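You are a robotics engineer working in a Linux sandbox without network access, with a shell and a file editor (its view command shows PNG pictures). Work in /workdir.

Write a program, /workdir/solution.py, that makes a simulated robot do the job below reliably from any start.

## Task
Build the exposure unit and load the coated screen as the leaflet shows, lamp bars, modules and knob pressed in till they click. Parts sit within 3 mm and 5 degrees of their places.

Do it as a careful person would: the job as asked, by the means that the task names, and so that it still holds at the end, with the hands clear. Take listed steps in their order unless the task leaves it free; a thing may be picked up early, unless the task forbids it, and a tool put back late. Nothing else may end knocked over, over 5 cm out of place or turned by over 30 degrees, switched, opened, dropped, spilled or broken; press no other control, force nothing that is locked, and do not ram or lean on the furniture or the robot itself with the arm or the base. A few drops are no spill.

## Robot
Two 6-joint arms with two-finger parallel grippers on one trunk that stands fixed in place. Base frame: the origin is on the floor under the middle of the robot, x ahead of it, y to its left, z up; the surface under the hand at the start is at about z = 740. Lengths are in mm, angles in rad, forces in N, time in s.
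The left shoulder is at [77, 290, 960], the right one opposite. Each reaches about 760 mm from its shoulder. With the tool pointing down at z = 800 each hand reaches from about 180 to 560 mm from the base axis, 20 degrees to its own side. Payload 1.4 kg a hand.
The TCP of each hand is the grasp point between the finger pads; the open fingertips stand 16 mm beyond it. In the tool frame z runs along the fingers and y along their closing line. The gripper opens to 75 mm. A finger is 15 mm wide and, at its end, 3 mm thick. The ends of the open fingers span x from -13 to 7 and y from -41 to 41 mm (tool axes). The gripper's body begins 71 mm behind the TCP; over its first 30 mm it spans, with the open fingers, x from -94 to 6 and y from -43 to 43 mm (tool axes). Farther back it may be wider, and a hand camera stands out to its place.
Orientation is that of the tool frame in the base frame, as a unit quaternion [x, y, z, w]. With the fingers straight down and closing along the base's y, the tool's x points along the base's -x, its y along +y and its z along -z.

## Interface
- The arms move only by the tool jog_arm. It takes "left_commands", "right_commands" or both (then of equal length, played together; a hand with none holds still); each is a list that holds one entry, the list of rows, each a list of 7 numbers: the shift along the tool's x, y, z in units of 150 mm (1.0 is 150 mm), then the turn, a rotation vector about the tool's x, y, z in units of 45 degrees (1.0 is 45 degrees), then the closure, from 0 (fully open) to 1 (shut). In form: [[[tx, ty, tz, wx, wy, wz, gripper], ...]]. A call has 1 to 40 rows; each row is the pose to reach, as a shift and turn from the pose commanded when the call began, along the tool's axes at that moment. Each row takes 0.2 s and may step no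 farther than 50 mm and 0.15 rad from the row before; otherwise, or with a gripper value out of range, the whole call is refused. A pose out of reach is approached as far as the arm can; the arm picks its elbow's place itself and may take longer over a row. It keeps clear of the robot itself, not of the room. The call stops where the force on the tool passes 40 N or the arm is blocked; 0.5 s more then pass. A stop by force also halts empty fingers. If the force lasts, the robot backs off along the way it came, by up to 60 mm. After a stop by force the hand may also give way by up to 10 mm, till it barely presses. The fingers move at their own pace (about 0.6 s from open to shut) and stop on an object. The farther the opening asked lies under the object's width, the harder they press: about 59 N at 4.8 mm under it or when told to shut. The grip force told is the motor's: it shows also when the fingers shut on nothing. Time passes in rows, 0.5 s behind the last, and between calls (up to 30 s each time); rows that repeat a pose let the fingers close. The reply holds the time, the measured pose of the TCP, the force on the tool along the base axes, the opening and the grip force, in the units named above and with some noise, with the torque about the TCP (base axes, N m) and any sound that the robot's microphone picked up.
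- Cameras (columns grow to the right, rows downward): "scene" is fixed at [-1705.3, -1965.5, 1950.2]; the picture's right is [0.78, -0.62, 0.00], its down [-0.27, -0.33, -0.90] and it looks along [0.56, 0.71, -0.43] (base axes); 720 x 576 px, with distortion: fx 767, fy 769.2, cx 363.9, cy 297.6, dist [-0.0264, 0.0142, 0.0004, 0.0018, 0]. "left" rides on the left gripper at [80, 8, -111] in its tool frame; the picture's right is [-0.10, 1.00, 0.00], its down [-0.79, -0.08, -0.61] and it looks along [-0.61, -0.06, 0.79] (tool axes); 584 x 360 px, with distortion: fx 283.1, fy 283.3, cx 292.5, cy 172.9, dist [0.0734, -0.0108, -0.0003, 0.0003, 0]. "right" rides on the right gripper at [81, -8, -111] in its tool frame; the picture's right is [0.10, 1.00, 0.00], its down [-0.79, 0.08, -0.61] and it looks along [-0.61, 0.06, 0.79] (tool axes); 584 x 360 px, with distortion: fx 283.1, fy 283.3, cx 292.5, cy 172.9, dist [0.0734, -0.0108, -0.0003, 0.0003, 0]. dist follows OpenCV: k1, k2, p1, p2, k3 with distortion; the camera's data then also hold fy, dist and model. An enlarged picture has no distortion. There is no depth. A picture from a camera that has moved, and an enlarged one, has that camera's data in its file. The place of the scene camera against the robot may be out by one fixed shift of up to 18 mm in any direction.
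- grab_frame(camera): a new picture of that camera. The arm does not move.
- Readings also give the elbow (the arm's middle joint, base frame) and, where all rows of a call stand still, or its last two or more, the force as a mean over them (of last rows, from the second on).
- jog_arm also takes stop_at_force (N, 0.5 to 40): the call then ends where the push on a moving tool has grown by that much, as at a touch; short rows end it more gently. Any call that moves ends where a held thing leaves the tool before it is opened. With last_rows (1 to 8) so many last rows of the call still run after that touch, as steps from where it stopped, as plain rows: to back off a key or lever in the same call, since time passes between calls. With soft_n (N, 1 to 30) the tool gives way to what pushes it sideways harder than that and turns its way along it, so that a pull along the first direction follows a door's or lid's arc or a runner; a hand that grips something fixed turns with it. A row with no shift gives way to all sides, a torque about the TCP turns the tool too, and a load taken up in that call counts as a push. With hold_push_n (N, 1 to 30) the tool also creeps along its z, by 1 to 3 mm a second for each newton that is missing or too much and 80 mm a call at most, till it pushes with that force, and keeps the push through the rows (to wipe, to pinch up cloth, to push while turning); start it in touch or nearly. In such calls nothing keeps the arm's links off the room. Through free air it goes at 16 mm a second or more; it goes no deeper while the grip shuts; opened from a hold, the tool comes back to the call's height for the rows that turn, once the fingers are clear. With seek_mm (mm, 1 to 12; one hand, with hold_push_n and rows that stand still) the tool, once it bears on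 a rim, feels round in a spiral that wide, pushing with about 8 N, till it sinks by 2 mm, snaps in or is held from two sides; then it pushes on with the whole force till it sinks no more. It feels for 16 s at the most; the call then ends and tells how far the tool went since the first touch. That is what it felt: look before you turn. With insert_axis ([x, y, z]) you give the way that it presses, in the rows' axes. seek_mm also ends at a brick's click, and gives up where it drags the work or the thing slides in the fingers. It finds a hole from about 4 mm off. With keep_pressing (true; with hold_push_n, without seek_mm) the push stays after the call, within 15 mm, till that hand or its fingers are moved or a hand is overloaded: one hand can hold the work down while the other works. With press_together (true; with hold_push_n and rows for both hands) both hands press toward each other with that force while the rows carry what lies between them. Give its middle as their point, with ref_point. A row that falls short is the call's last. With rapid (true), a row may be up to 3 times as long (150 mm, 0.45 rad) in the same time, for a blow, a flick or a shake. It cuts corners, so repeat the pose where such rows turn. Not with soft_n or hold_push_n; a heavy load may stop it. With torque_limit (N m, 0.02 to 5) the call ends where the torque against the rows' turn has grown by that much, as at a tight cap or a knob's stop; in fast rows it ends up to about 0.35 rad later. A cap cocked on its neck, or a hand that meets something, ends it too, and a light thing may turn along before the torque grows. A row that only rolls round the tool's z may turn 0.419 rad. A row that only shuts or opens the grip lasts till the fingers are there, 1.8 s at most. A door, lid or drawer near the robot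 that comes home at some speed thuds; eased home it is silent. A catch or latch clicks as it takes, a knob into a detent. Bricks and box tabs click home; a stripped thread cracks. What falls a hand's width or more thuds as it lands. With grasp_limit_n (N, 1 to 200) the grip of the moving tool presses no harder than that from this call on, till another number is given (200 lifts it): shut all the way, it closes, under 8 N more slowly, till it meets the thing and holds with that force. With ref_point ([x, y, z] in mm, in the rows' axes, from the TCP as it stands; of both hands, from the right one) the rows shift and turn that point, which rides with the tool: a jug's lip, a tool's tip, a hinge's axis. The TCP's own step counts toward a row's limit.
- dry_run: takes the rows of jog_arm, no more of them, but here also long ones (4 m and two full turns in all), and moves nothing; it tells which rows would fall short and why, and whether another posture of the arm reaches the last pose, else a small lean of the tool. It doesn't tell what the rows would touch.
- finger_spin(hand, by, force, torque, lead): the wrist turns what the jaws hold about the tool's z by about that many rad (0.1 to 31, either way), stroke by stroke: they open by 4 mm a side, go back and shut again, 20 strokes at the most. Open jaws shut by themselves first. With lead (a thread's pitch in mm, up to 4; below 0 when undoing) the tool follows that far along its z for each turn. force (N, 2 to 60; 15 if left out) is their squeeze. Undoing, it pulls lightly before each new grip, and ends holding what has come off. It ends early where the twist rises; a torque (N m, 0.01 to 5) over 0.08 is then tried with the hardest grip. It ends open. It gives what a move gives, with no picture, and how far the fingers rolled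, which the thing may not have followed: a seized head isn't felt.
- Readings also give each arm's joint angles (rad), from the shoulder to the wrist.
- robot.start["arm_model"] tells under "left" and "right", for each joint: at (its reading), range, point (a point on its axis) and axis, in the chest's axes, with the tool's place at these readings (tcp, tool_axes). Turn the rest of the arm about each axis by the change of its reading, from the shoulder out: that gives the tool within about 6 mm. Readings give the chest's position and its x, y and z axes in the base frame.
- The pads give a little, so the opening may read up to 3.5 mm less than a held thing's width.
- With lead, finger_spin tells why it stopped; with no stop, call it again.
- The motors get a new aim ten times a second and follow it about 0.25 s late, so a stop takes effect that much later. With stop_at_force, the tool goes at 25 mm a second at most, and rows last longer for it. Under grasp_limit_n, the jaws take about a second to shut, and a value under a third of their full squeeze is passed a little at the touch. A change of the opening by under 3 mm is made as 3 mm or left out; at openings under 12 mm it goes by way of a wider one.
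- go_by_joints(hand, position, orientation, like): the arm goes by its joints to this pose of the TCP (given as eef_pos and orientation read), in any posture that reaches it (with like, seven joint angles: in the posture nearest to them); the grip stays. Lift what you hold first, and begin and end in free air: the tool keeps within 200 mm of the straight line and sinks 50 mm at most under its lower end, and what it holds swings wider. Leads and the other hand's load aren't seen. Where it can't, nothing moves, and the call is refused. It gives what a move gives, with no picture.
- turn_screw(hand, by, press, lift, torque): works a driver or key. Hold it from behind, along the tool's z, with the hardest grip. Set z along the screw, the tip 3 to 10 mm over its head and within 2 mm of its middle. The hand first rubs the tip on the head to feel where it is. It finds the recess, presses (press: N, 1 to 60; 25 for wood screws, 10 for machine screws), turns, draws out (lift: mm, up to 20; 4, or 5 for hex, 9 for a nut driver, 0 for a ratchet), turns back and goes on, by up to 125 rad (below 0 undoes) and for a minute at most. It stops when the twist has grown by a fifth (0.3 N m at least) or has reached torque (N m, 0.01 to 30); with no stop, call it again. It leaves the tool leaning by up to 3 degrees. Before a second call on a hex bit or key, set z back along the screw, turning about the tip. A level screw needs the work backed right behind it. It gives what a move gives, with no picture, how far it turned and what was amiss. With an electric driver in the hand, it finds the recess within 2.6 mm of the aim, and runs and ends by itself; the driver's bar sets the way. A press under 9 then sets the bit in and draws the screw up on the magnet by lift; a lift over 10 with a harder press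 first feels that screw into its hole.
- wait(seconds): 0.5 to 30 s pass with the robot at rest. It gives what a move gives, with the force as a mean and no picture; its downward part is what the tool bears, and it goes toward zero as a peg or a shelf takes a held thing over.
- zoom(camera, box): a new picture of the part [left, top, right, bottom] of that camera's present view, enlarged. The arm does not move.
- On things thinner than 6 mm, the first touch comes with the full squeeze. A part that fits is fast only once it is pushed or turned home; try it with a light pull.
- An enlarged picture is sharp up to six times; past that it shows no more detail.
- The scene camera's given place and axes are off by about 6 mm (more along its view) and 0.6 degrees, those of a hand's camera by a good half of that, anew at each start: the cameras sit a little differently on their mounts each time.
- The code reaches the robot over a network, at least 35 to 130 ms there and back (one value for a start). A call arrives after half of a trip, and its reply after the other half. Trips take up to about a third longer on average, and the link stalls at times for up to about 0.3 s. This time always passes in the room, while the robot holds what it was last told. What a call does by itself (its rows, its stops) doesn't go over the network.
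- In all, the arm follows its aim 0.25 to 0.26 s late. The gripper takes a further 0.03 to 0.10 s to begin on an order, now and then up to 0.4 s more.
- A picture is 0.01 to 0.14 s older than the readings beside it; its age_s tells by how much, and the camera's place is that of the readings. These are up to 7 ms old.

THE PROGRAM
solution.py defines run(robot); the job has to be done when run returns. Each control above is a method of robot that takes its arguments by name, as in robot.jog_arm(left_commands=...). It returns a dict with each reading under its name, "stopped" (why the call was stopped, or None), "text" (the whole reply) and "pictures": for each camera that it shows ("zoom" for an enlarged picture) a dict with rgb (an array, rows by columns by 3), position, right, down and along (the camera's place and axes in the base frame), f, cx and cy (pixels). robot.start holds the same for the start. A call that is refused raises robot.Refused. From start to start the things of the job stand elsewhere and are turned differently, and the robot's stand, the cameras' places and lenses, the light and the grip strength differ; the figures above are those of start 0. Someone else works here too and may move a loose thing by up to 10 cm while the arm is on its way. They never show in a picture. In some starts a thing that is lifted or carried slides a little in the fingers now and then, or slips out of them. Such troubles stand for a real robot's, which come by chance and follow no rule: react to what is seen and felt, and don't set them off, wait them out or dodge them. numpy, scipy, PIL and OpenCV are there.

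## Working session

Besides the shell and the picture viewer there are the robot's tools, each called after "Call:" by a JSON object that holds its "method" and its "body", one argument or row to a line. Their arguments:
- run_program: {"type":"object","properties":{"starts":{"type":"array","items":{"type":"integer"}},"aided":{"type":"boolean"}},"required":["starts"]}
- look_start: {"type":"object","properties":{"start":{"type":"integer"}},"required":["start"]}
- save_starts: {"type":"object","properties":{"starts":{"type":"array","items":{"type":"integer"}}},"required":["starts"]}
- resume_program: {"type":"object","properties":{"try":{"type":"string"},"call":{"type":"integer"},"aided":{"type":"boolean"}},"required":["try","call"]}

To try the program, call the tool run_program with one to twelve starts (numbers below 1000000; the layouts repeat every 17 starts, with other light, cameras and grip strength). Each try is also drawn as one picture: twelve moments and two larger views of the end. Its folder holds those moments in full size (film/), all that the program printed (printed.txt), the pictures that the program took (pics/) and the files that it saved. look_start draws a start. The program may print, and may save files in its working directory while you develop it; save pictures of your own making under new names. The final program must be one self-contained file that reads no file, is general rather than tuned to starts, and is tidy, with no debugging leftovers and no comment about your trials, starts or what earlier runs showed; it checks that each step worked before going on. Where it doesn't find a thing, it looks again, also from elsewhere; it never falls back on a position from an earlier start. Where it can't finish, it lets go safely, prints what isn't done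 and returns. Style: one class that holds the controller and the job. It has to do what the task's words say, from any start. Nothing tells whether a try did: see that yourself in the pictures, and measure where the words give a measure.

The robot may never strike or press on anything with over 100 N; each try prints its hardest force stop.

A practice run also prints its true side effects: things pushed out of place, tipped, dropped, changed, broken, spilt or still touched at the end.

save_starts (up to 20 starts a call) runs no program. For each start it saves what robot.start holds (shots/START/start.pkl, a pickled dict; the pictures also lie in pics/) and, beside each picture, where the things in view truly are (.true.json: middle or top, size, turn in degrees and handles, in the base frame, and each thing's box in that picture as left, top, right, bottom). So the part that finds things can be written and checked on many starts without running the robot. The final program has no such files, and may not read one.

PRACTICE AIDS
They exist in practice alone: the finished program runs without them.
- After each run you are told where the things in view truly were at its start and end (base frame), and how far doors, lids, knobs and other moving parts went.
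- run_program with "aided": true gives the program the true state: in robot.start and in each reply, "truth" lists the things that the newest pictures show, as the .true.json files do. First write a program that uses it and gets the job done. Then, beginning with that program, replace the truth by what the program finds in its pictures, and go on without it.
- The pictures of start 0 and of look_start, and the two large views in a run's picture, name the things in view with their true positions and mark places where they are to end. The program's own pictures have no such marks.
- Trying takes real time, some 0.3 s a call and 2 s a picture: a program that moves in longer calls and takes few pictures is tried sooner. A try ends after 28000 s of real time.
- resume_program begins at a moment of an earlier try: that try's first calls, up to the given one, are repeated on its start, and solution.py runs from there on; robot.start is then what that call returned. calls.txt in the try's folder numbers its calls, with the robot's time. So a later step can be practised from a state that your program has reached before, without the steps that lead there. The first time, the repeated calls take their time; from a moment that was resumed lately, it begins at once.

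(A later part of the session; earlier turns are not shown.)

View /workdir/runs/003_start1/film.png

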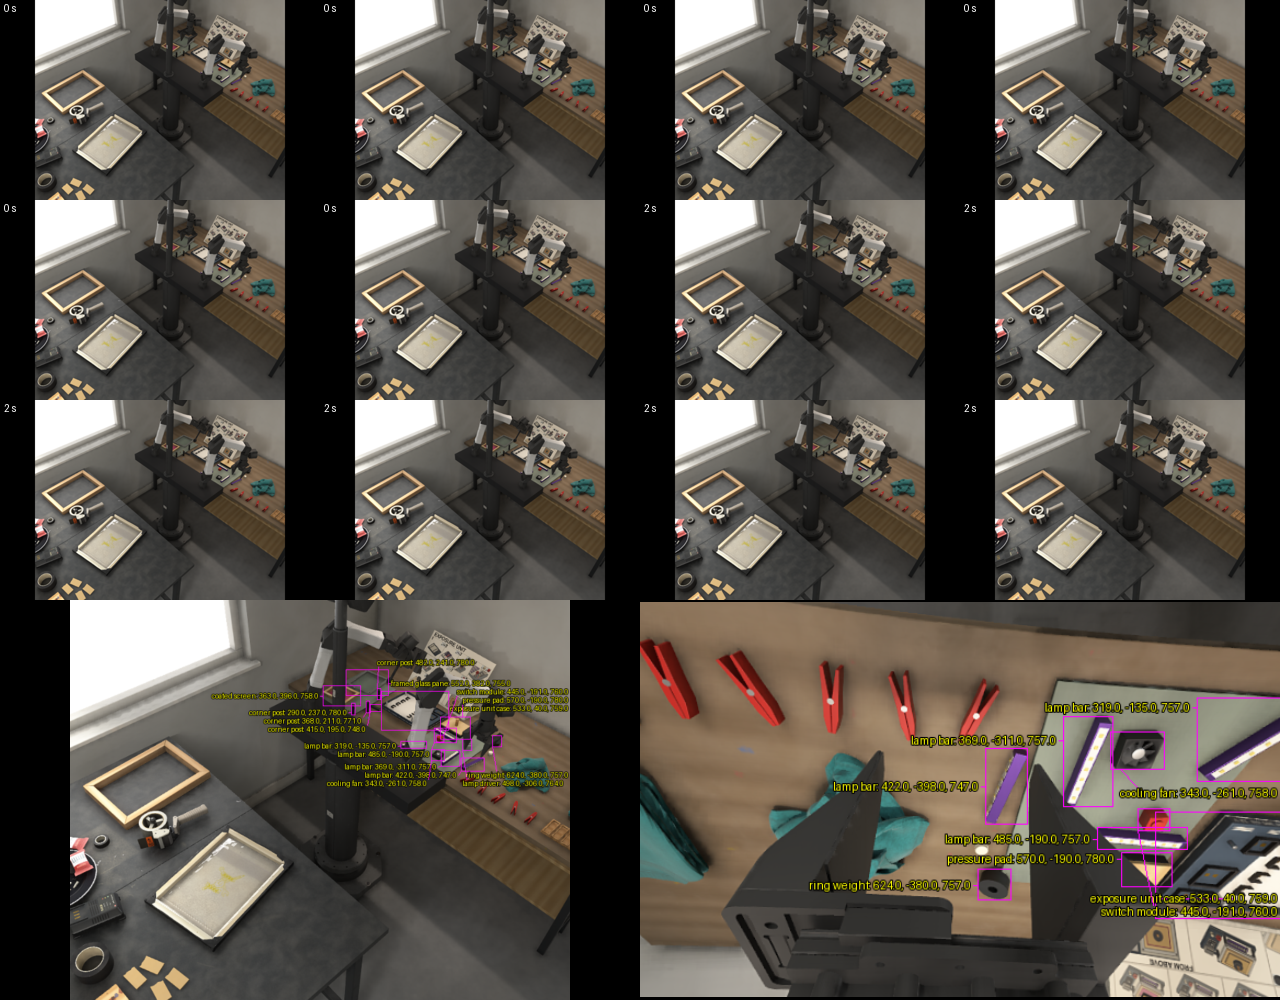

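View /workdir/runs/003_start1/pics/001_zoom.png

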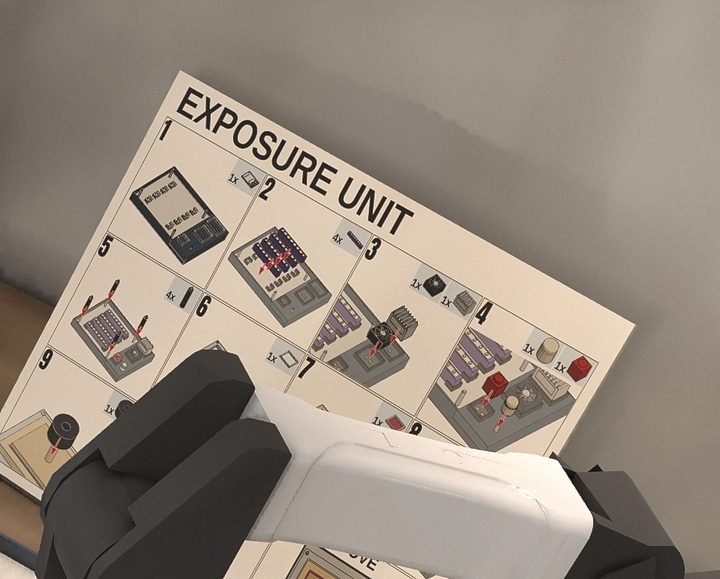

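View /workdir/runs/003_start1/pics/005_left.png

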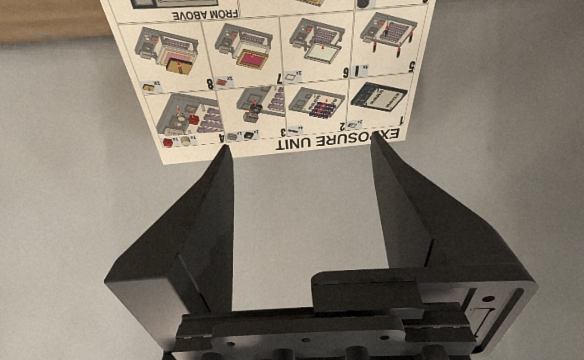

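```bash
cd /workdir; cat > solution.py <<'E'
import numpy as np, cv2
from scipy.spatial.transform import Rotation as Rot
def run(robot):
    R0=np.diag([-1.,1,-1])
    def go(h,p,pitch,yaw=0):
        R=Rot.from_euler('z',yaw,degrees=True).as_matrix()@Rot.from_euler('y',pitch,degrees=True).as_matrix()@R0
        r=robot.go_by_joints(hand=h,position=p,orientation=list(Rot.from_matrix(R).as_quat()))
        print(r[h+'_eef_pos'],r[h+'_joint angles'])
    go('left',[520,40,980],-32)
    r=robot.grab_frame(camera='left')
    for x in (60,220,380):
      for y in (0,95):
        r=robot.zoom(camera='left',box=[x,y,x+170,y+105])
    go('left',[430,40,900],15)
    r=robot.grab_frame(camera='left')
    for x in (30,200,370):
      for y in (0,110):
        r=robot.zoom(camera='left',box=[x,y,x+195,y+120])
E
```

```text
(no output)
```

Call:
{"method": "run_program", "body": {
  "starts": [1]
}}

```text
start 1: the program crashed; ended at 2 s after 9 calls; force stops 0; side effects: none; picture: runs/004_start1/film.png
truly, at the start (base frame, mm): exposure unit case middle [533.0, 40.0, 759.0], turned -92.0 degrees; corner post middle [368.0, 211.0, 771.0], turned -28.0 degrees; corner post middle [290.0, 237.0, 780.0], turned -17.0 degrees; corner post middle [482.0, 241.0, 780.0], turned 17.0 degrees; corner post middle [415.0, 195.0, 748.0], turned 6.0 degrees; framed glass pane middle [552.0, 382.0, 755.0], turned 7.0 degrees; coated screen middle [363.0, 396.0, 758.0], turned -84.0 degrees; pressure pad middle [570.0, -190.0, 780.0], turned -90.0 degrees; ring weight middle [624.0, -380.0, 757.0], turned -143.0 degrees; lamp bar middle [485.0, -190.0, 757.0], turned -90.0 degrees; lamp bar middle [319.0, -135.0, 757.0], turned -32.0 degrees; lamp bar middle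 [369.0, -311.0, 757.0], turned 180.0 degrees; lamp bar middle [422.0, -398.0, 747.0], turned -10.0 degrees; lamp driver middle [498.0, -306.0, 764.0], turned 47.0 degrees; cooling fan middle [343.0, -261.0, 758.0], turned -174.0 degrees; switch module middle [445.0, -191.0, 760.0], turned -173.0 degrees
truly, at the end (base frame, mm): exposure unit case middle [533.0, 40.0, 759.0], turned -92.0 degrees; corner post middle [368.0, 211.0, 771.0], turned -28.0 degrees; corner post middle [290.0, 237.0, 780.0], turned -17.0 degrees; corner post middle [482.0, 241.0, 780.0], turned 17.0 degrees; corner post middle [415.0, 195.0, 748.0], turned 6.0 degrees; framed glass pane middle [552.0, 382.0, 755.0], turned 7.0 degrees; coated screen middle [363.0, 396.0, 758.0], turned -84.0 degrees; pressure pad middle [570.0, -190.0, 780.0], turned -90.0 degrees; ring weight middle [624.0, -380.0, 757.0], turned -143.0 degrees; lamp bar middle [485.0, -190.0, 757.0], turned -90.0 degrees; lamp bar middle [319.0, -135.0, 757.0], turned -32.0 degrees; lamp bar middle [369.0, -311.0, 757.0], turned 180.0 degrees; lamp bar middle [422.0, -398.0, 747.0], turned -10.0 degrees; lamp driver middle [498.0, -306.0, 764.0], turned 47.0 degrees; cooling fan middle [343.0, -261.0, 758.0], turned -174.0 degrees; switch module middle [445.0, -191.0, 760.0], turned -173.0 degrees
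[516.7, 39.5, 977.2] [0.567, 0.775, 0.0, 0.801, 1.093, 1.854, 0.503]
Traceback (most recent call last):
  File "solution.py", line 14, in run
    go('left',[430,40,900],15)
    ~~^^^^^^^^^^^^^^^^^^^^^^^^
  File "solution.py", line 7, in go
    r=robot.go_by_joints(hand=h,position=p,orientation=list(Rot.from_matrix(R).as_quat()))
Refused: it found no way there; nothing moved
```

```bash
cd /workdir; cat > mont.py <<'E'
import sys,cv2,numpy as np
# usage: mont.py out cols scale rot files...
out,cols,sc,rot=sys.argv[1],int(sys.argv[2]),float(sys.argv[3]),int(sys.argv[4])
ims=[cv2.imread(f) for f in sys.argv[5:]]
if rot: ims=[cv2.rotate(i,cv2.ROTATE_180) for i in ims]
ims=[cv2.resize(i,None,fx=sc,fy=sc,interpolation=cv2.INTER_AREA if sc<1 else cv2.INTER_CUBIC) for i in ims]
h=max(i.shape[0] for i in ims);w=max(i.shape[1] for i in ims)
rows=(len(ims)+cols-1)//cols
M=np.zeros((rows*h,cols*w,3),np.uint8)
for k,i in enumerate(ims):
    i=i.copy()
    p=sys.argv[5+k].split('/')
    cv2.putText(i,(p[1] if len(p)>2 else '')+' '+p[-1][:-4],(3,12),0,0.4,(0,255,255),1)
    M[k//cols*h:k//cols*h+i.shape[0],k%cols*w:k%cols*w+i.shape[1]]=i
cv2.imwrite(out,M)
E
cd /workdir; P=runs/004_start1/pics; python3 mont.py m.png 3 1 1 $P/008_zoom.png $P/006_zoom.png $P/004_zoom.png $P/007_zoom.png $P/005_zoom.png $P/003_zoom.png $P/002_left.png
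```

```text
(no output)
```

View /workdir/m.png

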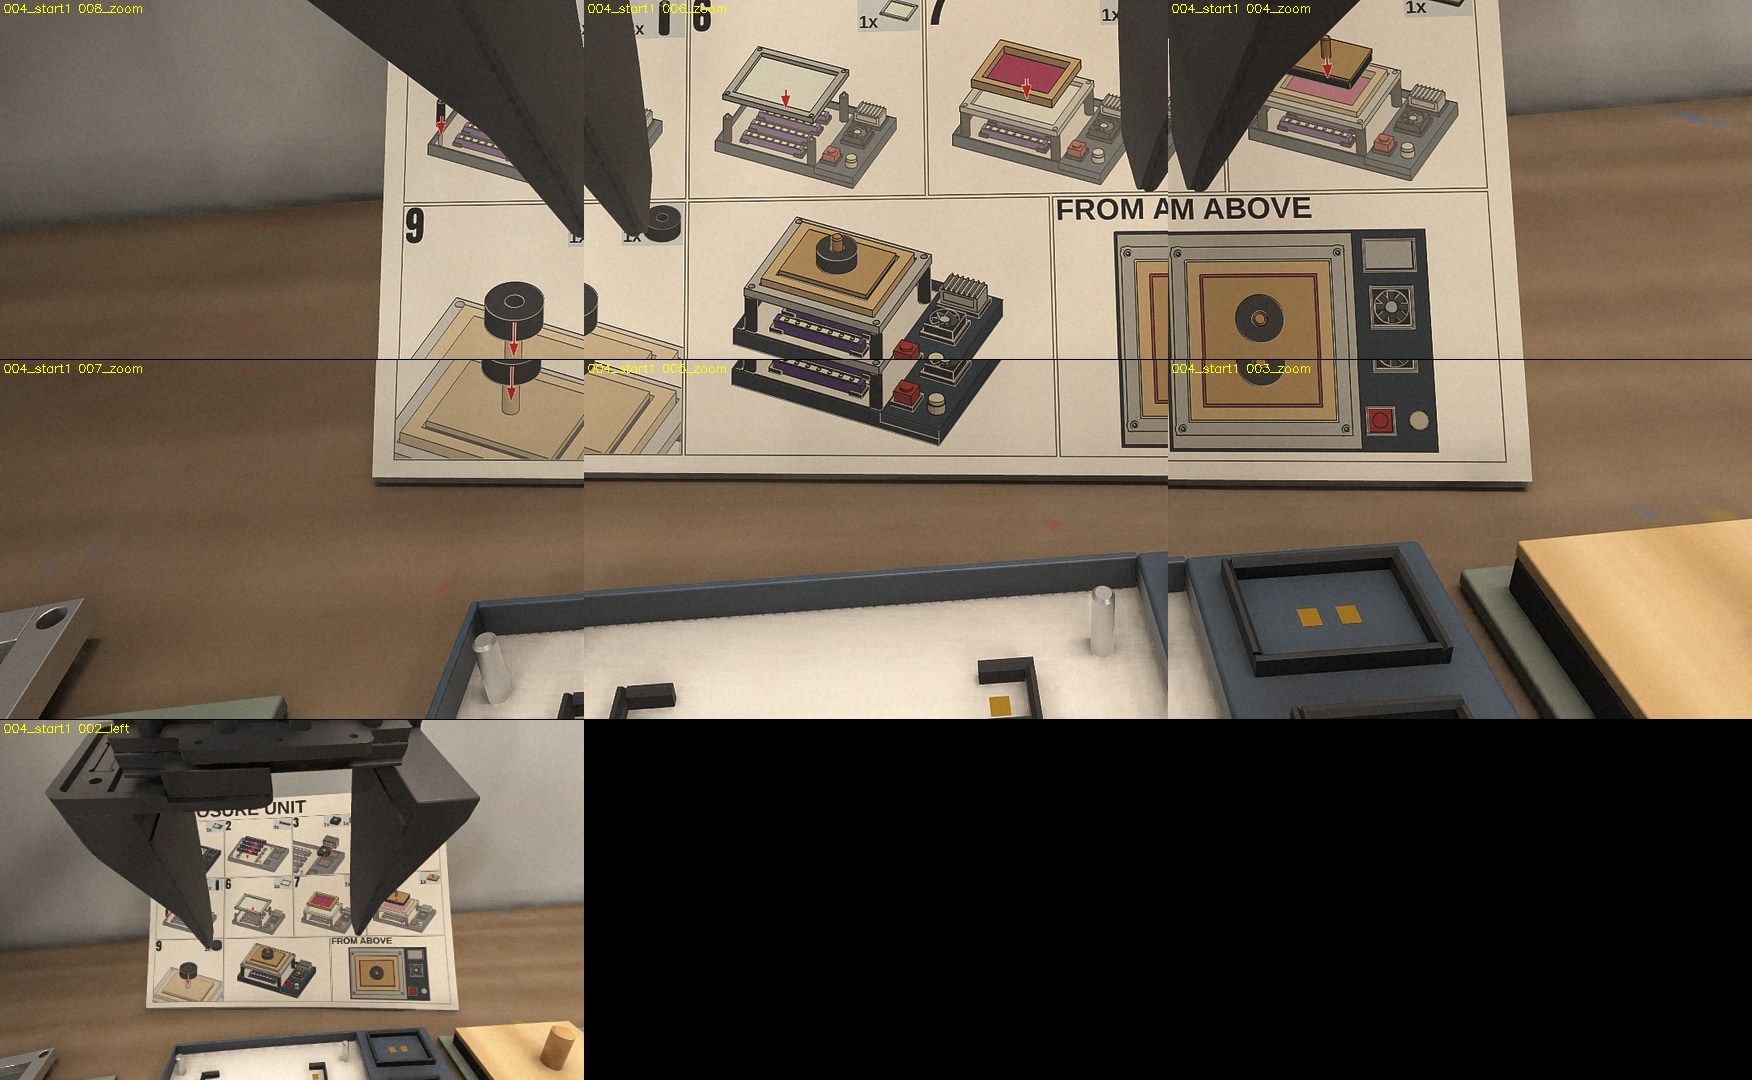

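```bash
cd /workdir; cat > kin.py <<'E'
import numpy as np, cv2
from scipy.spatial.transform import Rotation as Rot
def rv(v): return cv2.Rodrigues(np.asarray(v,float))[0]
def logR(R): return Rot.from_matrix(R).as_rotvec()
def pose(R=None,p=(0,0,0)):
    T=np.eye(4)
    if R is not None: T[:3,:3]=R
    T[:3,3]=p
    return T
def inv(T): return pose(T[:3,:3].T,-T[:3,:3].T@T[:3,3])
def rx(d): return rv([np.radians(d),0,0])
def ry(d): return rv([0,np.radians(d),0])
def rz(d): return rv([0,0,np.radians(d)])
DOWN=np.diag([-1.,1,-1])
class Kin:
    def __init__(s,start,h):
        m=start['arm_model'][h]; k=[0,1,3,4,5,6]
        s.at=np.array(m['at'])[k]; s.rng=np.array(m['range'])[k]
        c=np.array(start['chest position'])
        s.pt=np.array(m['point'])[k]+c; s.ax=np.array(m['axis'])[k]
        s.ax/=np.linalg.norm(s.ax,axis=1)[:,None]
        s.T=pose(Rot.from_matrix(np.array(m['tool_axes']).T).as_matrix(),np.array(m['tcp'])+c)
    def fk(s,q,full=False):
        M=np.eye(4); P=[];A=[]
        for i in range(6):
            P.append(M[:3,:3]@s.pt[i]+M[:3,3]);A.append(M[:3,:3]@s.ax[i])
            R=rv(s.ax[i]*(q[i]-s.at[i])); M=M@pose(R,s.pt[i]-R@s.pt[i])
        T=M@s.T
        return (T,np.array(P),np.array(A)) if full else T
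    def ik(s,T,q0=None,margin=0.03):
        q=np.array(s.at if q0 is None else q0,float)
        for it in range(60):
            F,P,A=s.fk(q,True)
            e=np.r_[T[:3,3]-F[:3,3],200*logR(T[:3,:3]@F[:3,:3].T)]
            if np.linalg.norm(e)<0.1: return q,0
            J=np.vstack([np.cross(A,F[:3,3]-P).T,200*A.T])
            d=np.linalg.solve(J.T@J+25*np.eye(6),J.T@e)
            d*=min(1,0.5/np.abs(d).max())
            q=np.clip(q+d,s.rng[:,0]+margin,s.rng[:,1]-margin)
        return q,np.linalg.norm(e)
E
cat > t.py <<'E'
from kin import *
import pickle
np.set_printoptions(precision=3,suppress=True,linewidth=150)
for s in (0,5):
  d=pickle.load(open(f'shots/{s}/start.pkl','rb'))
  for h in('left','right'):
    K=Kin(d,h)
    T,P,A=K.fk(np.array([0,0,np.pi/2,np.pi/2,np.pi/2,0]),True)
    print(T,P,A,sep='\n') if s==0 else print(T[:3,3],P[0])
K=Kin(d,'left')
for pitch in (30,15,0,-15,-30,-45,-90):
  for z in (760,800,850,900,950,1000,1050):
    ok=[r for r in range(100,800,10) if K.ik(pose(ry(pitch)@DOWN,[60+r,300,z]),[0,.3,1.5,1.2,1.57,0])[1]<1]
    print(pitch,z,(ok[0],ok[-1]) if ok else None,end=' | ')
  print()
E
python3 t.py
```

```text
[[  -1.       0.      -0.     280.924]
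 [   0.       1.      -0.     300.051]
 [   0.      -0.      -1.    1043.84 ]
 [   0.       0.       0.       1.   ]]
[[  59.9    300.1    919.3  ]
 [  79.87   300.083  960.2  ]
 [  79.952  300.088 1224.187]
 [ 324.918  300.108 1284.216]
 [ 364.411  300.069 1210.224]
 [ 324.932  300.083 1174.913]]
[[ 0.  0. -1.]
 [ 0.  1.  0.]
 [ 0.  1. -0.]
 [ 0.  1. -0.]
 [ 1. -0. -0.]
 [ 0.  0.  1.]]
[[  -1.       0.       0.     280.979]
 [   0.       1.       0.    -299.899]
 [  -0.       0.      -1.    1043.942]
 [   0.       0.       0.       1.   ]]
[[  59.9   -299.9    919.3  ]
 [  79.906 -299.885  960.2  ]
 [  79.921 -299.917 1224.248]
 [ 324.941 -299.892 1284.176]
 [ 364.46  -299.909 1210.258]
 [ 324.946 -299.904 1174.868]]
[[ 0.  0.  1.]
 [ 0.  1.  0.]
 [ 0.  1.  0.]
 [ 0.  1.  0.]
 [-1.  0. -0.]
 [ 0.  0. -1.]]
[ 281.081  300.008 1043.787] [ 60.1 300.  919.2]
[ 281.119 -299.992 1043.86 ] [  60.1 -300.   919.2]
30 760 (100, 350) | 30 800 (100, 330) | 30 850 (100, 300) | 30 900 (100, 250) | 30 950 (100, 130) | 30 1000 None | 30 1050 None | 
15 760 (100, 420) | 15 800 (100, 410) | 15 850 (100, 390) | 15 900 (100, 350) | 15 950 (100, 290) | 15 1000 None | 15 1050 None | 
0 760 (100, 490) | 0 800 (100, 480) | 0 850 (100, 470) | 0 900 (100, 450) | 0 950 (100, 410) | 0 1000 (110, 340) | 0 1050 None | 
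-15 760 (130, 550) | -15 800 (100, 550) | -15 850 (100, 540) | -15 900 (100, 520) | -15 950 (100, 500) | -15 1000 (100, 460) | -15 1050 (140, 400) | 
-30 760 (190, 610) | -30 800 (170, 610) | -30 850 (100, 600) | -30 900 (100, 590) | -30 950 (100, 570) | -30 1000 (100, 540) | -30 1050 (100, 500) | 
-45 760 (260, 670) | -45 800 (250, 670) | -45 850 (140, 660) | -45 900 (120, 650) | -45 950 (100, 640) | -45 1000 (100, 610) | -45 1050 (100, 580) | 
-90 760 (590, 750) | -90 800 (570, 760) | -90 850 (540, 770) | -90 900 (480, 770) | -90 950 (350, 770) | -90 1000 (300, 770) | -90 1050 (220, 760) | 
```

```bash
cd /workdir; cat > ex_base.py <<'E'
import time,pickle
np.set_printoptions(precision=2,suppress=True,linewidth=150)
class Ex:
    def __init__(s,robot):
        s.r=robot; s.last=robot.start
        s.K={h:Kin(robot.start,h) for h in('left','right')}
        s.cmd={h:s.meas(h) for h in s.K}; s.g={h:1-s.last[h+'_width']/75 for h in s.K}
        s.cam={'left':(np.array([80,8,-111.]),np.array([[-.1,1,0],[-.79,-.08,-.61],[-.61,-.06,.79]]).T),'right':(np.array([81,-8,-111.]),np.array([[.1,1,0],[-.79,.08,-.61],[-.61,.06,.79]]).T)}
    def meas(s,h): return pose(Rot.from_quat(s.last[h+'_orientation']).as_matrix(),s.last[h+'_eef_pos'])
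    def q(s,h): return np.array(s.last[h+'_joint angles'])[[0,1,3,4,5,6]]
    def move(s,h,T,g=None,step=35,hold=0,**kw):
        if g is not None: s.g[h]=g
        D=inv(s.cmd[h])@T; w=logR(D[:3,:3])
        n=int(max(1,np.ceil(np.linalg.norm(D[:3,3])/step),np.ceil(np.linalg.norm(w)/0.14)))
        rows=[[*(D[:3,3]*k/n/150),*(w*k/n/(np.pi/4)),float(np.clip(s.g[h],0,1))] for k in list(range(1,n+1))+[n]*hold]
        s.last=s.r.jog_arm(**{h+'_commands':[[[float(x) for x in r] for r in rows]]},**kw)
        s.cmd[h]=T.copy()
        if s.last['stopped']: print('stopped',s.last['stopped']); s.cmd[h]=s.meas(h)
        return s.last
    def view(s,h,P,dist=260,yaw=0,row=-0.3):
        P=np.array(P,float); b=s.K[h].pt[0]
        az=np.degrees(np.arctan2(P[1]-b[1],P[0]-b[0]))
        c,C=s.cam[h]; ray=C@np.array([0,row,1.]); ray/=np.linalg.norm(ray)
        for tilt in range(-20,70,5):
            R=rz(az)@ry(-tilt)@rz(yaw)@DOWN
            T=pose(R,P-R@(c+dist*ray))
            if s.K[h].ik(T,s.q(h),0.1)[1]<1 and T[2,3]>830: break
        else: print('no view',P); return
        s.move(h,T); return T
    def zoomat(s,h,P,half):
        c,C=s.cam[h]; T=s.meas(h)
        p=C.T@(T[:3,:3].T@(np.array(P)-T[:3,3])-c); u=292.5+283*p[0]/p[2]; v=172.9+283*p[1]/p[2]
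        hh=min(180,max(30,283*half/p[2])); hw=hh*584/360
        u=np.clip(u,hw,584-hw); v=np.clip(v,hh,360-hh)
        return s.r.zoom(camera=h,box=[int(u-hw),int(v-hh),int(u+hw),int(v+hh)])
E
cat > ex1.py <<'E'
def run(robot):
    e=Ex(robot)
    t=time.time()
    e.view('left',[533,80,750],300); print(e.last['text'], list(e.last['pictures']), time.time()-t, e.cmd['left'][:3,3])
    robot.grab_frame(camera='left')
    e.zoomat('left',[533,80,750],110)
    e.zoomat('left',[490,130,750],45)
    e.zoomat('left',[490,30,750],45)
    e.view('left',[400,205,750],230)
    e.zoomat('left',[400,205,760],55)
    e.view('left',[552,382,755],280)
    e.zoomat('left',[552,382,755],110)
    e.zoomat('left',[480,320,755],35)
    e.view('left',[363,396,758],260)
    e.zoomat('left',[363,396,755],95)
    e.zoomat('left',[330,250,755],70)
    e.view('left',[415,195,748],230,yaw=-70)
    e.zoomat('left',[400,205,760],55)
    e.move('left',pose(ry(-45)@DOWN,[520,40,1000]))
    robot.grab_frame(camera='left')
    for x in (150,270): robot.zoom(camera='left',box=[x,110,x+146,200])
    e.move('left',pose(DOWN,[300,350,960]))
    e.view('right',[533,-60,760],280)
    robot.grab_frame(camera='right')
    e.zoomat('right',[533,-60,760],90)
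    e.zoomat('right',[465,-60,765],35)
    e.zoomat('right',[560,-60,765],45)
    e.zoomat('right',[570,-190,775],70)
    for P,hf in (([465,-190,757],45),([498,-306,764],35),([343,-261,758],35),([422,-398,747],60),([624,-380,757],35),([560,-390,757],35)):
        e.view('right',P,240); e.zoomat('right',P,hf)
    print(time.time()-t)
E
cat kin.py ex_base.py ex1.py > solution.py
```

```text
(no output)
```

Call:
{"method": "run_program", "body": {
  "starts": [1],
  "aided": true
}}

```text
start 1: the program ran to its end; ended at 30 s after 38 calls; force stops 0; side effects: none; picture: runs/005_start1/film.png
truly, at the start (base frame, mm): exposure unit case middle [533.0, 40.0, 759.0], turned -92.0 degrees; corner post middle [368.0, 211.0, 771.0], turned -28.0 degrees; corner post middle [290.0, 237.0, 780.0], turned -17.0 degrees; corner post middle [482.0, 241.0, 780.0], turned 17.0 degrees; corner post middle [415.0, 195.0, 748.0], turned 6.0 degrees; framed glass pane middle [552.0, 382.0, 755.0], turned 7.0 degrees; coated screen middle [363.0, 396.0, 758.0], turned -84.0 degrees; pressure pad middle [570.0, -190.0, 780.0], turned -90.0 degrees; ring weight middle [624.0, -380.0, 757.0], turned -143.0 degrees; lamp bar middle [485.0, -190.0, 757.0], turned -90.0 degrees; lamp bar middle [319.0, -135.0, 757.0], turned -32.0 degrees; lamp bar middle [369.0, -311.0, 757.0], turned 180.0 degrees; lamp bar middle [422.0, -398.0, 747.0], turned -10.0 degrees; lamp driver middle [498.0, -306.0, 764.0], turned 47.0 degrees; cooling fan middle [343.0, -261.0, 758.0], turned -174.0 degrees; switch module middle [445.0, -191.0, 760.0], turned -173.0 degrees
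truly, at the end (base frame, mm): exposure unit case middle [533.0, 40.0, 759.0], turned -92.0 degrees; corner post middle [368.0, 211.0, 771.0], turned -28.0 degrees; corner post middle [290.0, 237.0, 780.0], turned -17.0 degrees; corner post middle [482.0, 241.0, 780.0], turned 17.0 degrees; corner post middle [415.0, 195.0, 748.0], turned 6.0 degrees; framed glass pane middle [552.0, 382.0, 755.0], turned 7.0 degrees; coated screen middle [363.0, 396.0, 758.0], turned -84.0 degrees; pressure pad middle [570.0, -190.0, 780.0], turned -90.0 degrees; ring weight middle [624.0, -380.0, 757.0], turned -143.0 degrees; lamp bar middle [485.0, -190.0, 757.0], turned -90.0 degrees; lamp bar middle [369.0, -311.0, 757.0], turned 180.0 degrees; lamp bar middle [422.0, -398.0, 747.0], turned -10.0 degrees; lamp driver middle [498.0, -306.0, 764.0], turned 47.0 degrees; cooling fan middle [343.0, -261.0, 758.0], turned -174.0 degrees; switch module middle [445.0, -191.0, 760.0], turned -173.0 degrees; timer knob middle [538.0, -413.0, 749.0], turned -143.0 degrees
time_s: 2.2
left_eef_pos: [481.4, 104.4, 913.7]
left_orientation: [0.214, 0.973, -0.016, 0.089]
left_ft_force: [-9.3, 3.9, -3.5]
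left_torque: [-0.01, -0.08, 0.06]
left_width: 74.9
left_grasp_force: 0.0
left_joint angles: [0.436, 0.82, 0.0, 0.92, 1.22, 1.578, 0.002]
left_elbow: [253.2, 210.0, 1140.0]
right_eef_pos: [257.4, -468.5, 961.7]
right_orientation: [0.001, 1.0, -0.006, 0.0]
right_ft_force: [-0.2, 0.0, -0.5]
right_torque: [0.01, 0.04, 0.06]
right_width: 74.9
right_grasp_force: 0.1
right_joint angles: [-0.604, 0.08, 0.0, 1.815, 1.239, 1.581, -0.6]
right_elbow: [94.0, -322.9, 1222.9]
left joints allow a turn about the tool's z of: [2.094, -2.094]
chest position: [0.2, 0.1, 960.0]
chest axes: [[1.0, 0.0, 0.0], [0.0, 1.0, 0.0], [0.0, 0.0, 1.0]] [] 1.5543067455291748 [483.   105.87 911.64]
29.465972661972046
```

```bash
cd /workdir; P=runs/005_start1/pics; ls $P/*.png | xargs -n1 basename | tr '\n' ' '; F=($(ls $P/*.png | tail -n +4)); python3 mont.py m.png 3 1 1 ${F[@]:0:13}; python3 mont.py m2.png 3 1 1 ${F[@]:13:12}
```

```text
000_left.png 000_right.png 000_scene.png 002_left.png 003_zoom.png 004_zoom.png 005_zoom.png 007_zoom.png 010_zoom.png 011_zoom.png 013_zoom.png 014_zoom.png 016_zoom.png 019_left.png 020_zoom.png 021_zoom.png 025_right.png 026_zoom.png 027_zoom.png 028_zoom.png 029_zoom.png 031_zoom.png 033_zoom.png 035_zoom.png 038_zoom.png 040_zoom.png 042_zoom.png 
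```

View /workdir/m.png

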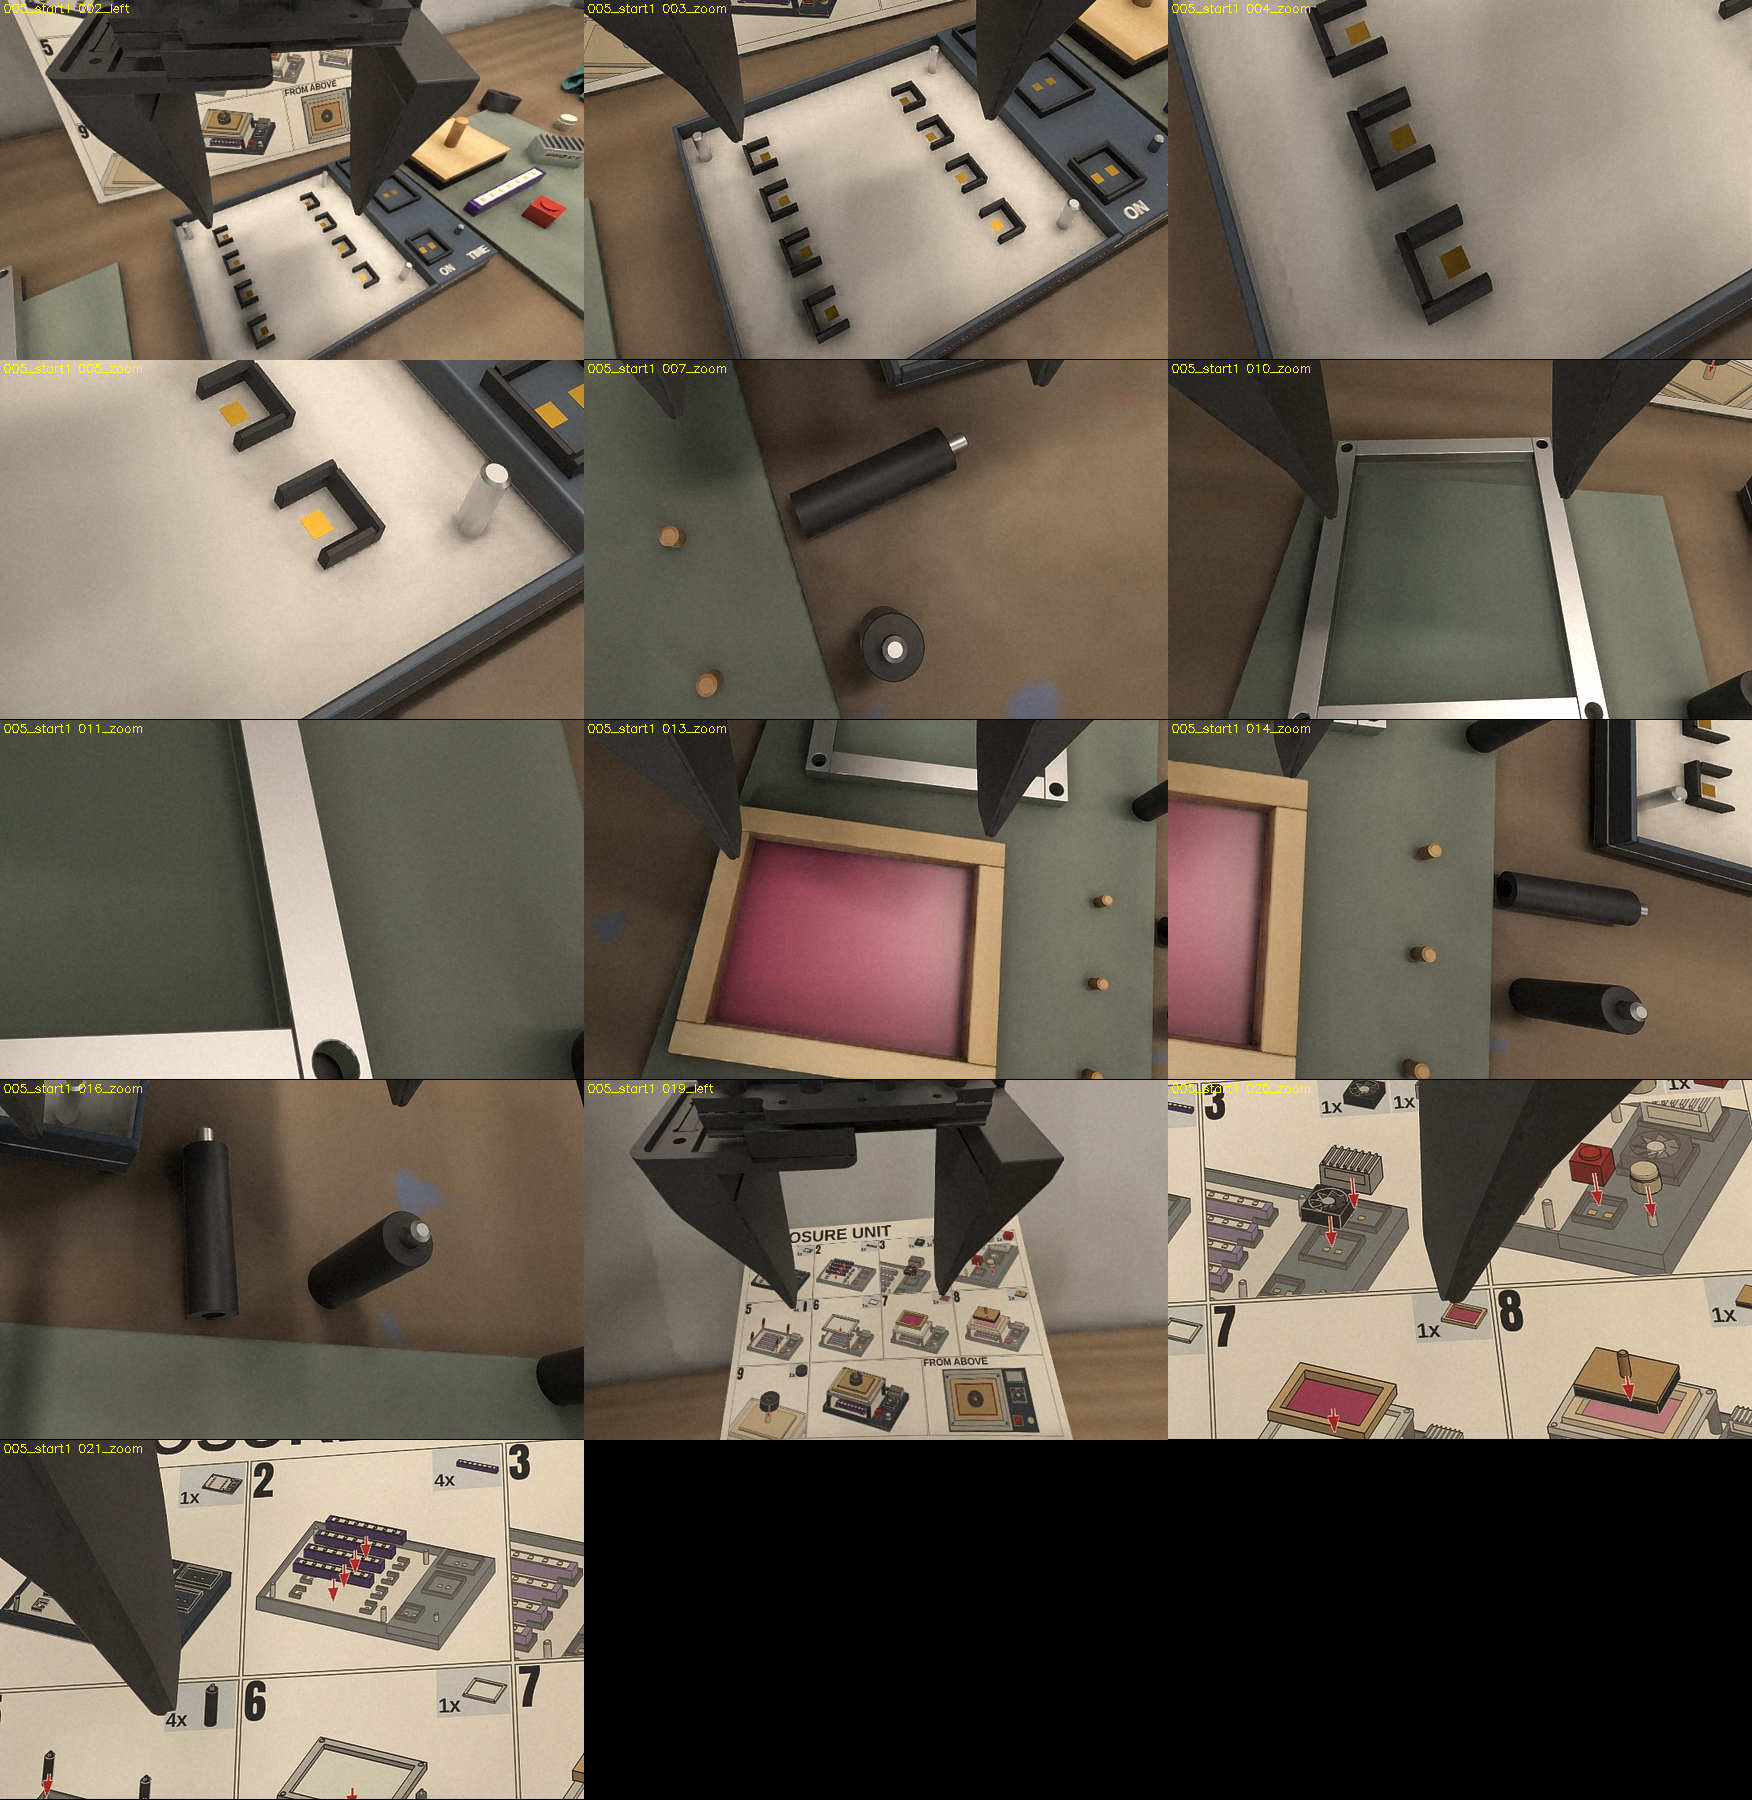

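View /workdir/m2.png

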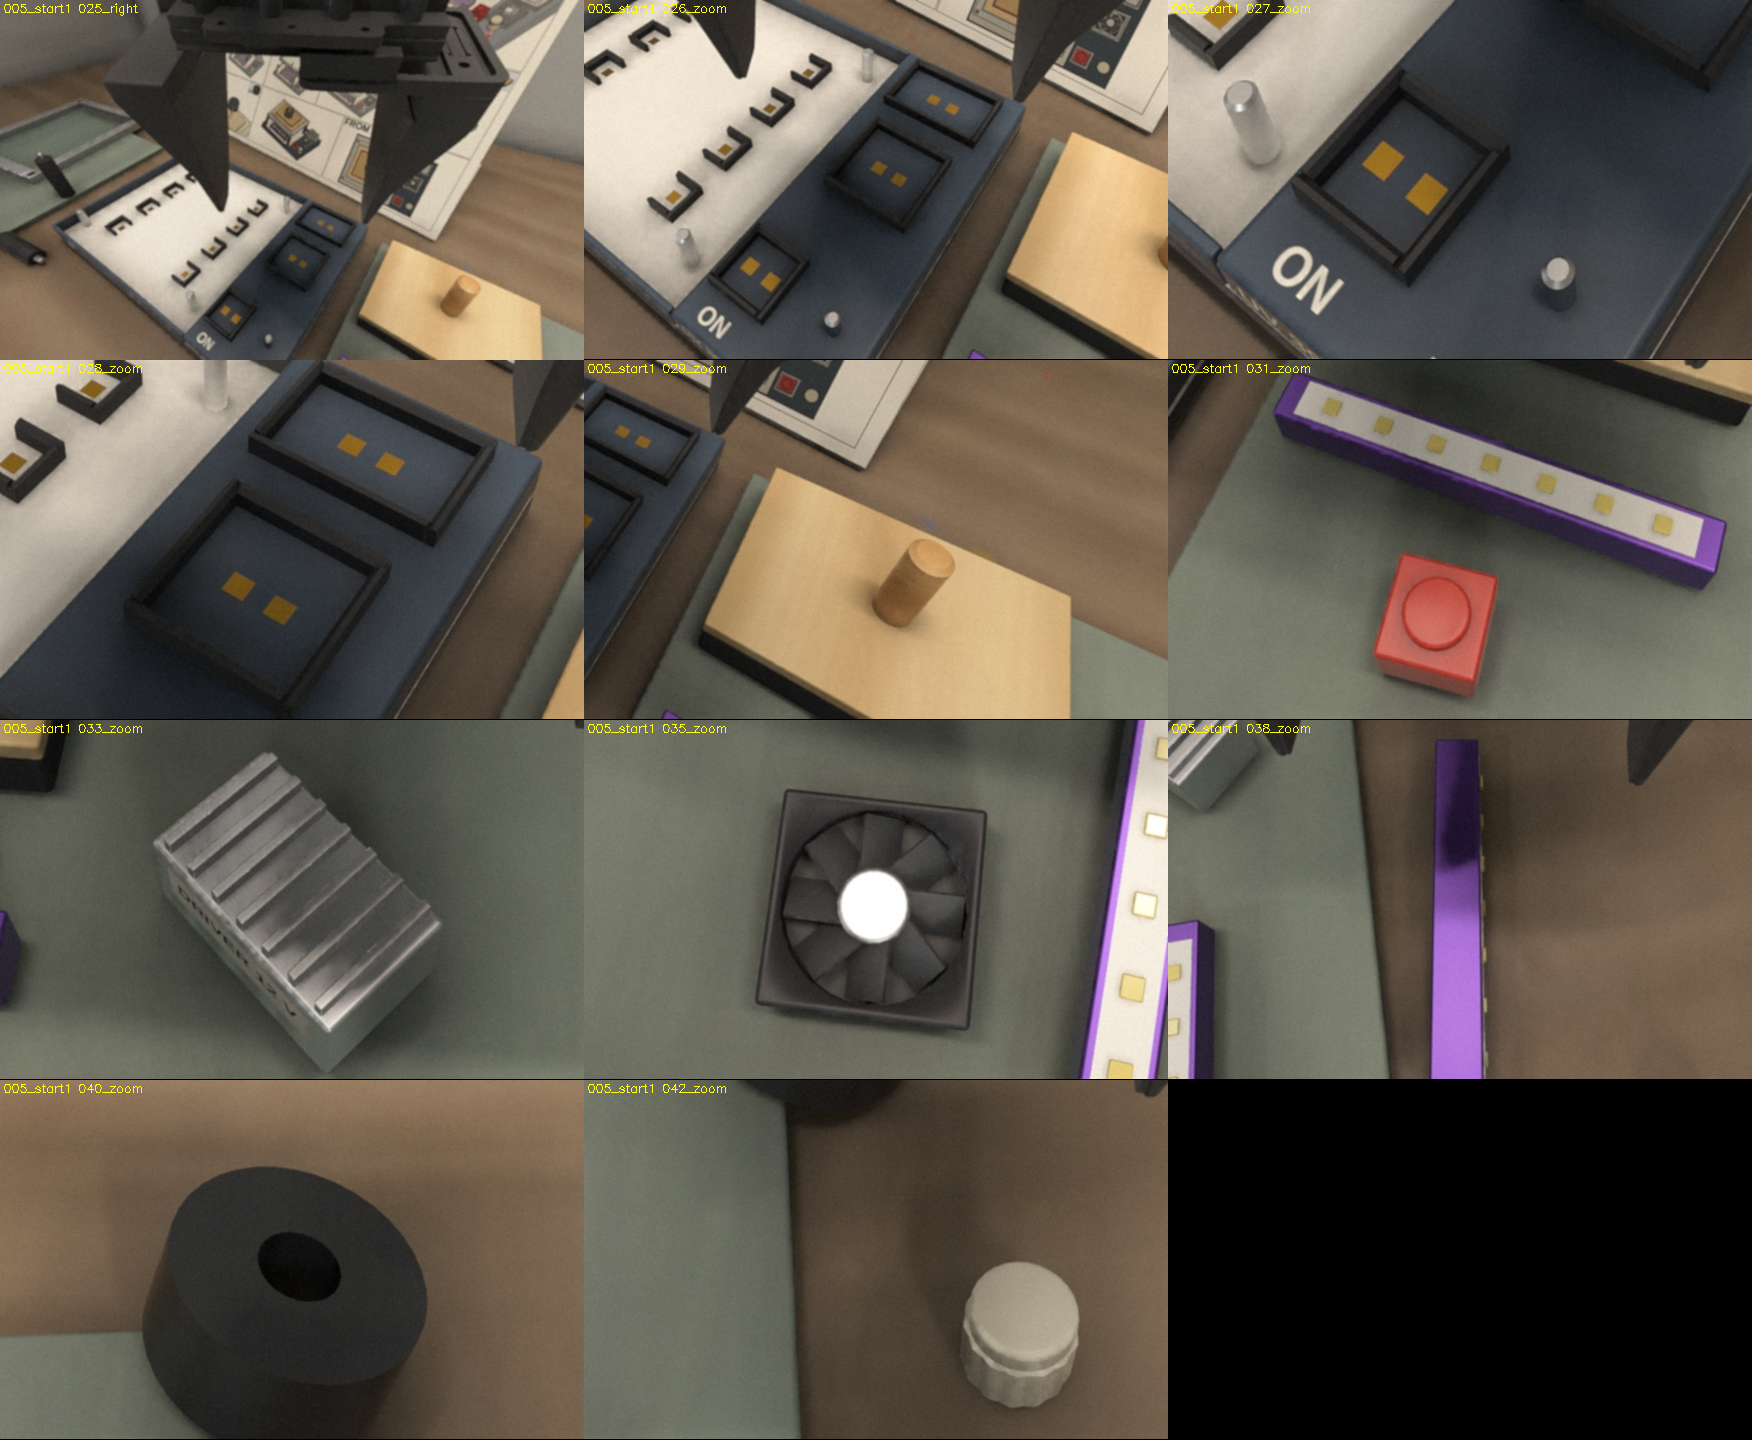

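```bash
cd /workdir; python3 mont.py m.png 4 0.75 1 $(for s in 2 3 4 5 6 7 8 9 10 11 12 13 14 15; do echo shots/$s/pics/000_left.png shots/$s/pics/000_right.png; done); python3 -c "import torch" ; python3 -c "import sklearn"; python3 -c "import matplotlib"; which gcc g++ cc; python3 --version; grep -h -o '"name": "timer knob[^}]*' shots/*/pics/*.true.json
```

```text
Python 3.13.15
"name": "timer knob", "centre": [392.0, -381.0, 758.0], "size": [22.0, 22.0, 19.0], "yaw": 133.0, "tilt": 0, "foot_top_z": [749.0, 768.0]
"name": "timer knob", "centre": [392.0, -381.0, 758.0], "size": [22.0, 22.0, 19.0], "yaw": 133.0, "tilt": 0, "foot_top_z": [749.0, 768.0], "box": [337, 143, 355, 164]
"name": "timer knob", "centre": [392.0, -381.0, 758.0], "size": [22.0, 22.0, 19.0], "yaw": 133.0, "tilt": 0, "foot_top_z": [749.0, 768.0], "box": [576, 236, 585, 245]
"name": "timer knob", "centre": [499.0, -238.0, 751.0], "size": [22.0, 22.0, 19.0], "yaw": 3.0, "tilt": 90, "foot_top_z": [737.0, 764.0], "box": [-26, 195, -13, 210]
"name": "timer knob", "centre": [499.0, -238.0, 751.0], "size": [22.0, 22.0, 19.0], "yaw": 3.0, "tilt": 90, "foot_top_z": [737.0, 764.0]
"name": "timer knob", "centre": [499.0, -238.0, 751.0], "size": [22.0, 22.0, 19.0], "yaw": 3.0, "tilt": 90, "foot_top_z": [737.0, 764.0], "box": [546, 225, 553, 233]Traceback (most recent call last):
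  File "<string>", line 1, in <module>
    import torch
ModuleNotFoundError: No module named 'torch'
Traceback (most recent call last):
  File "<string>", line 1, in <module>
    import sklearn
ModuleNotFoundError: No module named 'sklearn'
Traceback (most recent call last):
  File "<string>", line 1, in <module>
    import matplotlib
ModuleNotFoundError: No module named 'matplotlib'
which: no gcc in (/usr/local/sbin:/usr/local/bin:/usr/sbin:/usr/bin:/sbin:/bin)
which: no g++ in (/usr/local/sbin:/usr/local/bin:/usr/sbin:/usr/bin:/sbin:/bin)
which: no cc in (/usr/local/sbin:/usr/local/bin:/usr/sbin:/usr/bin:/sbin:/bin)
```

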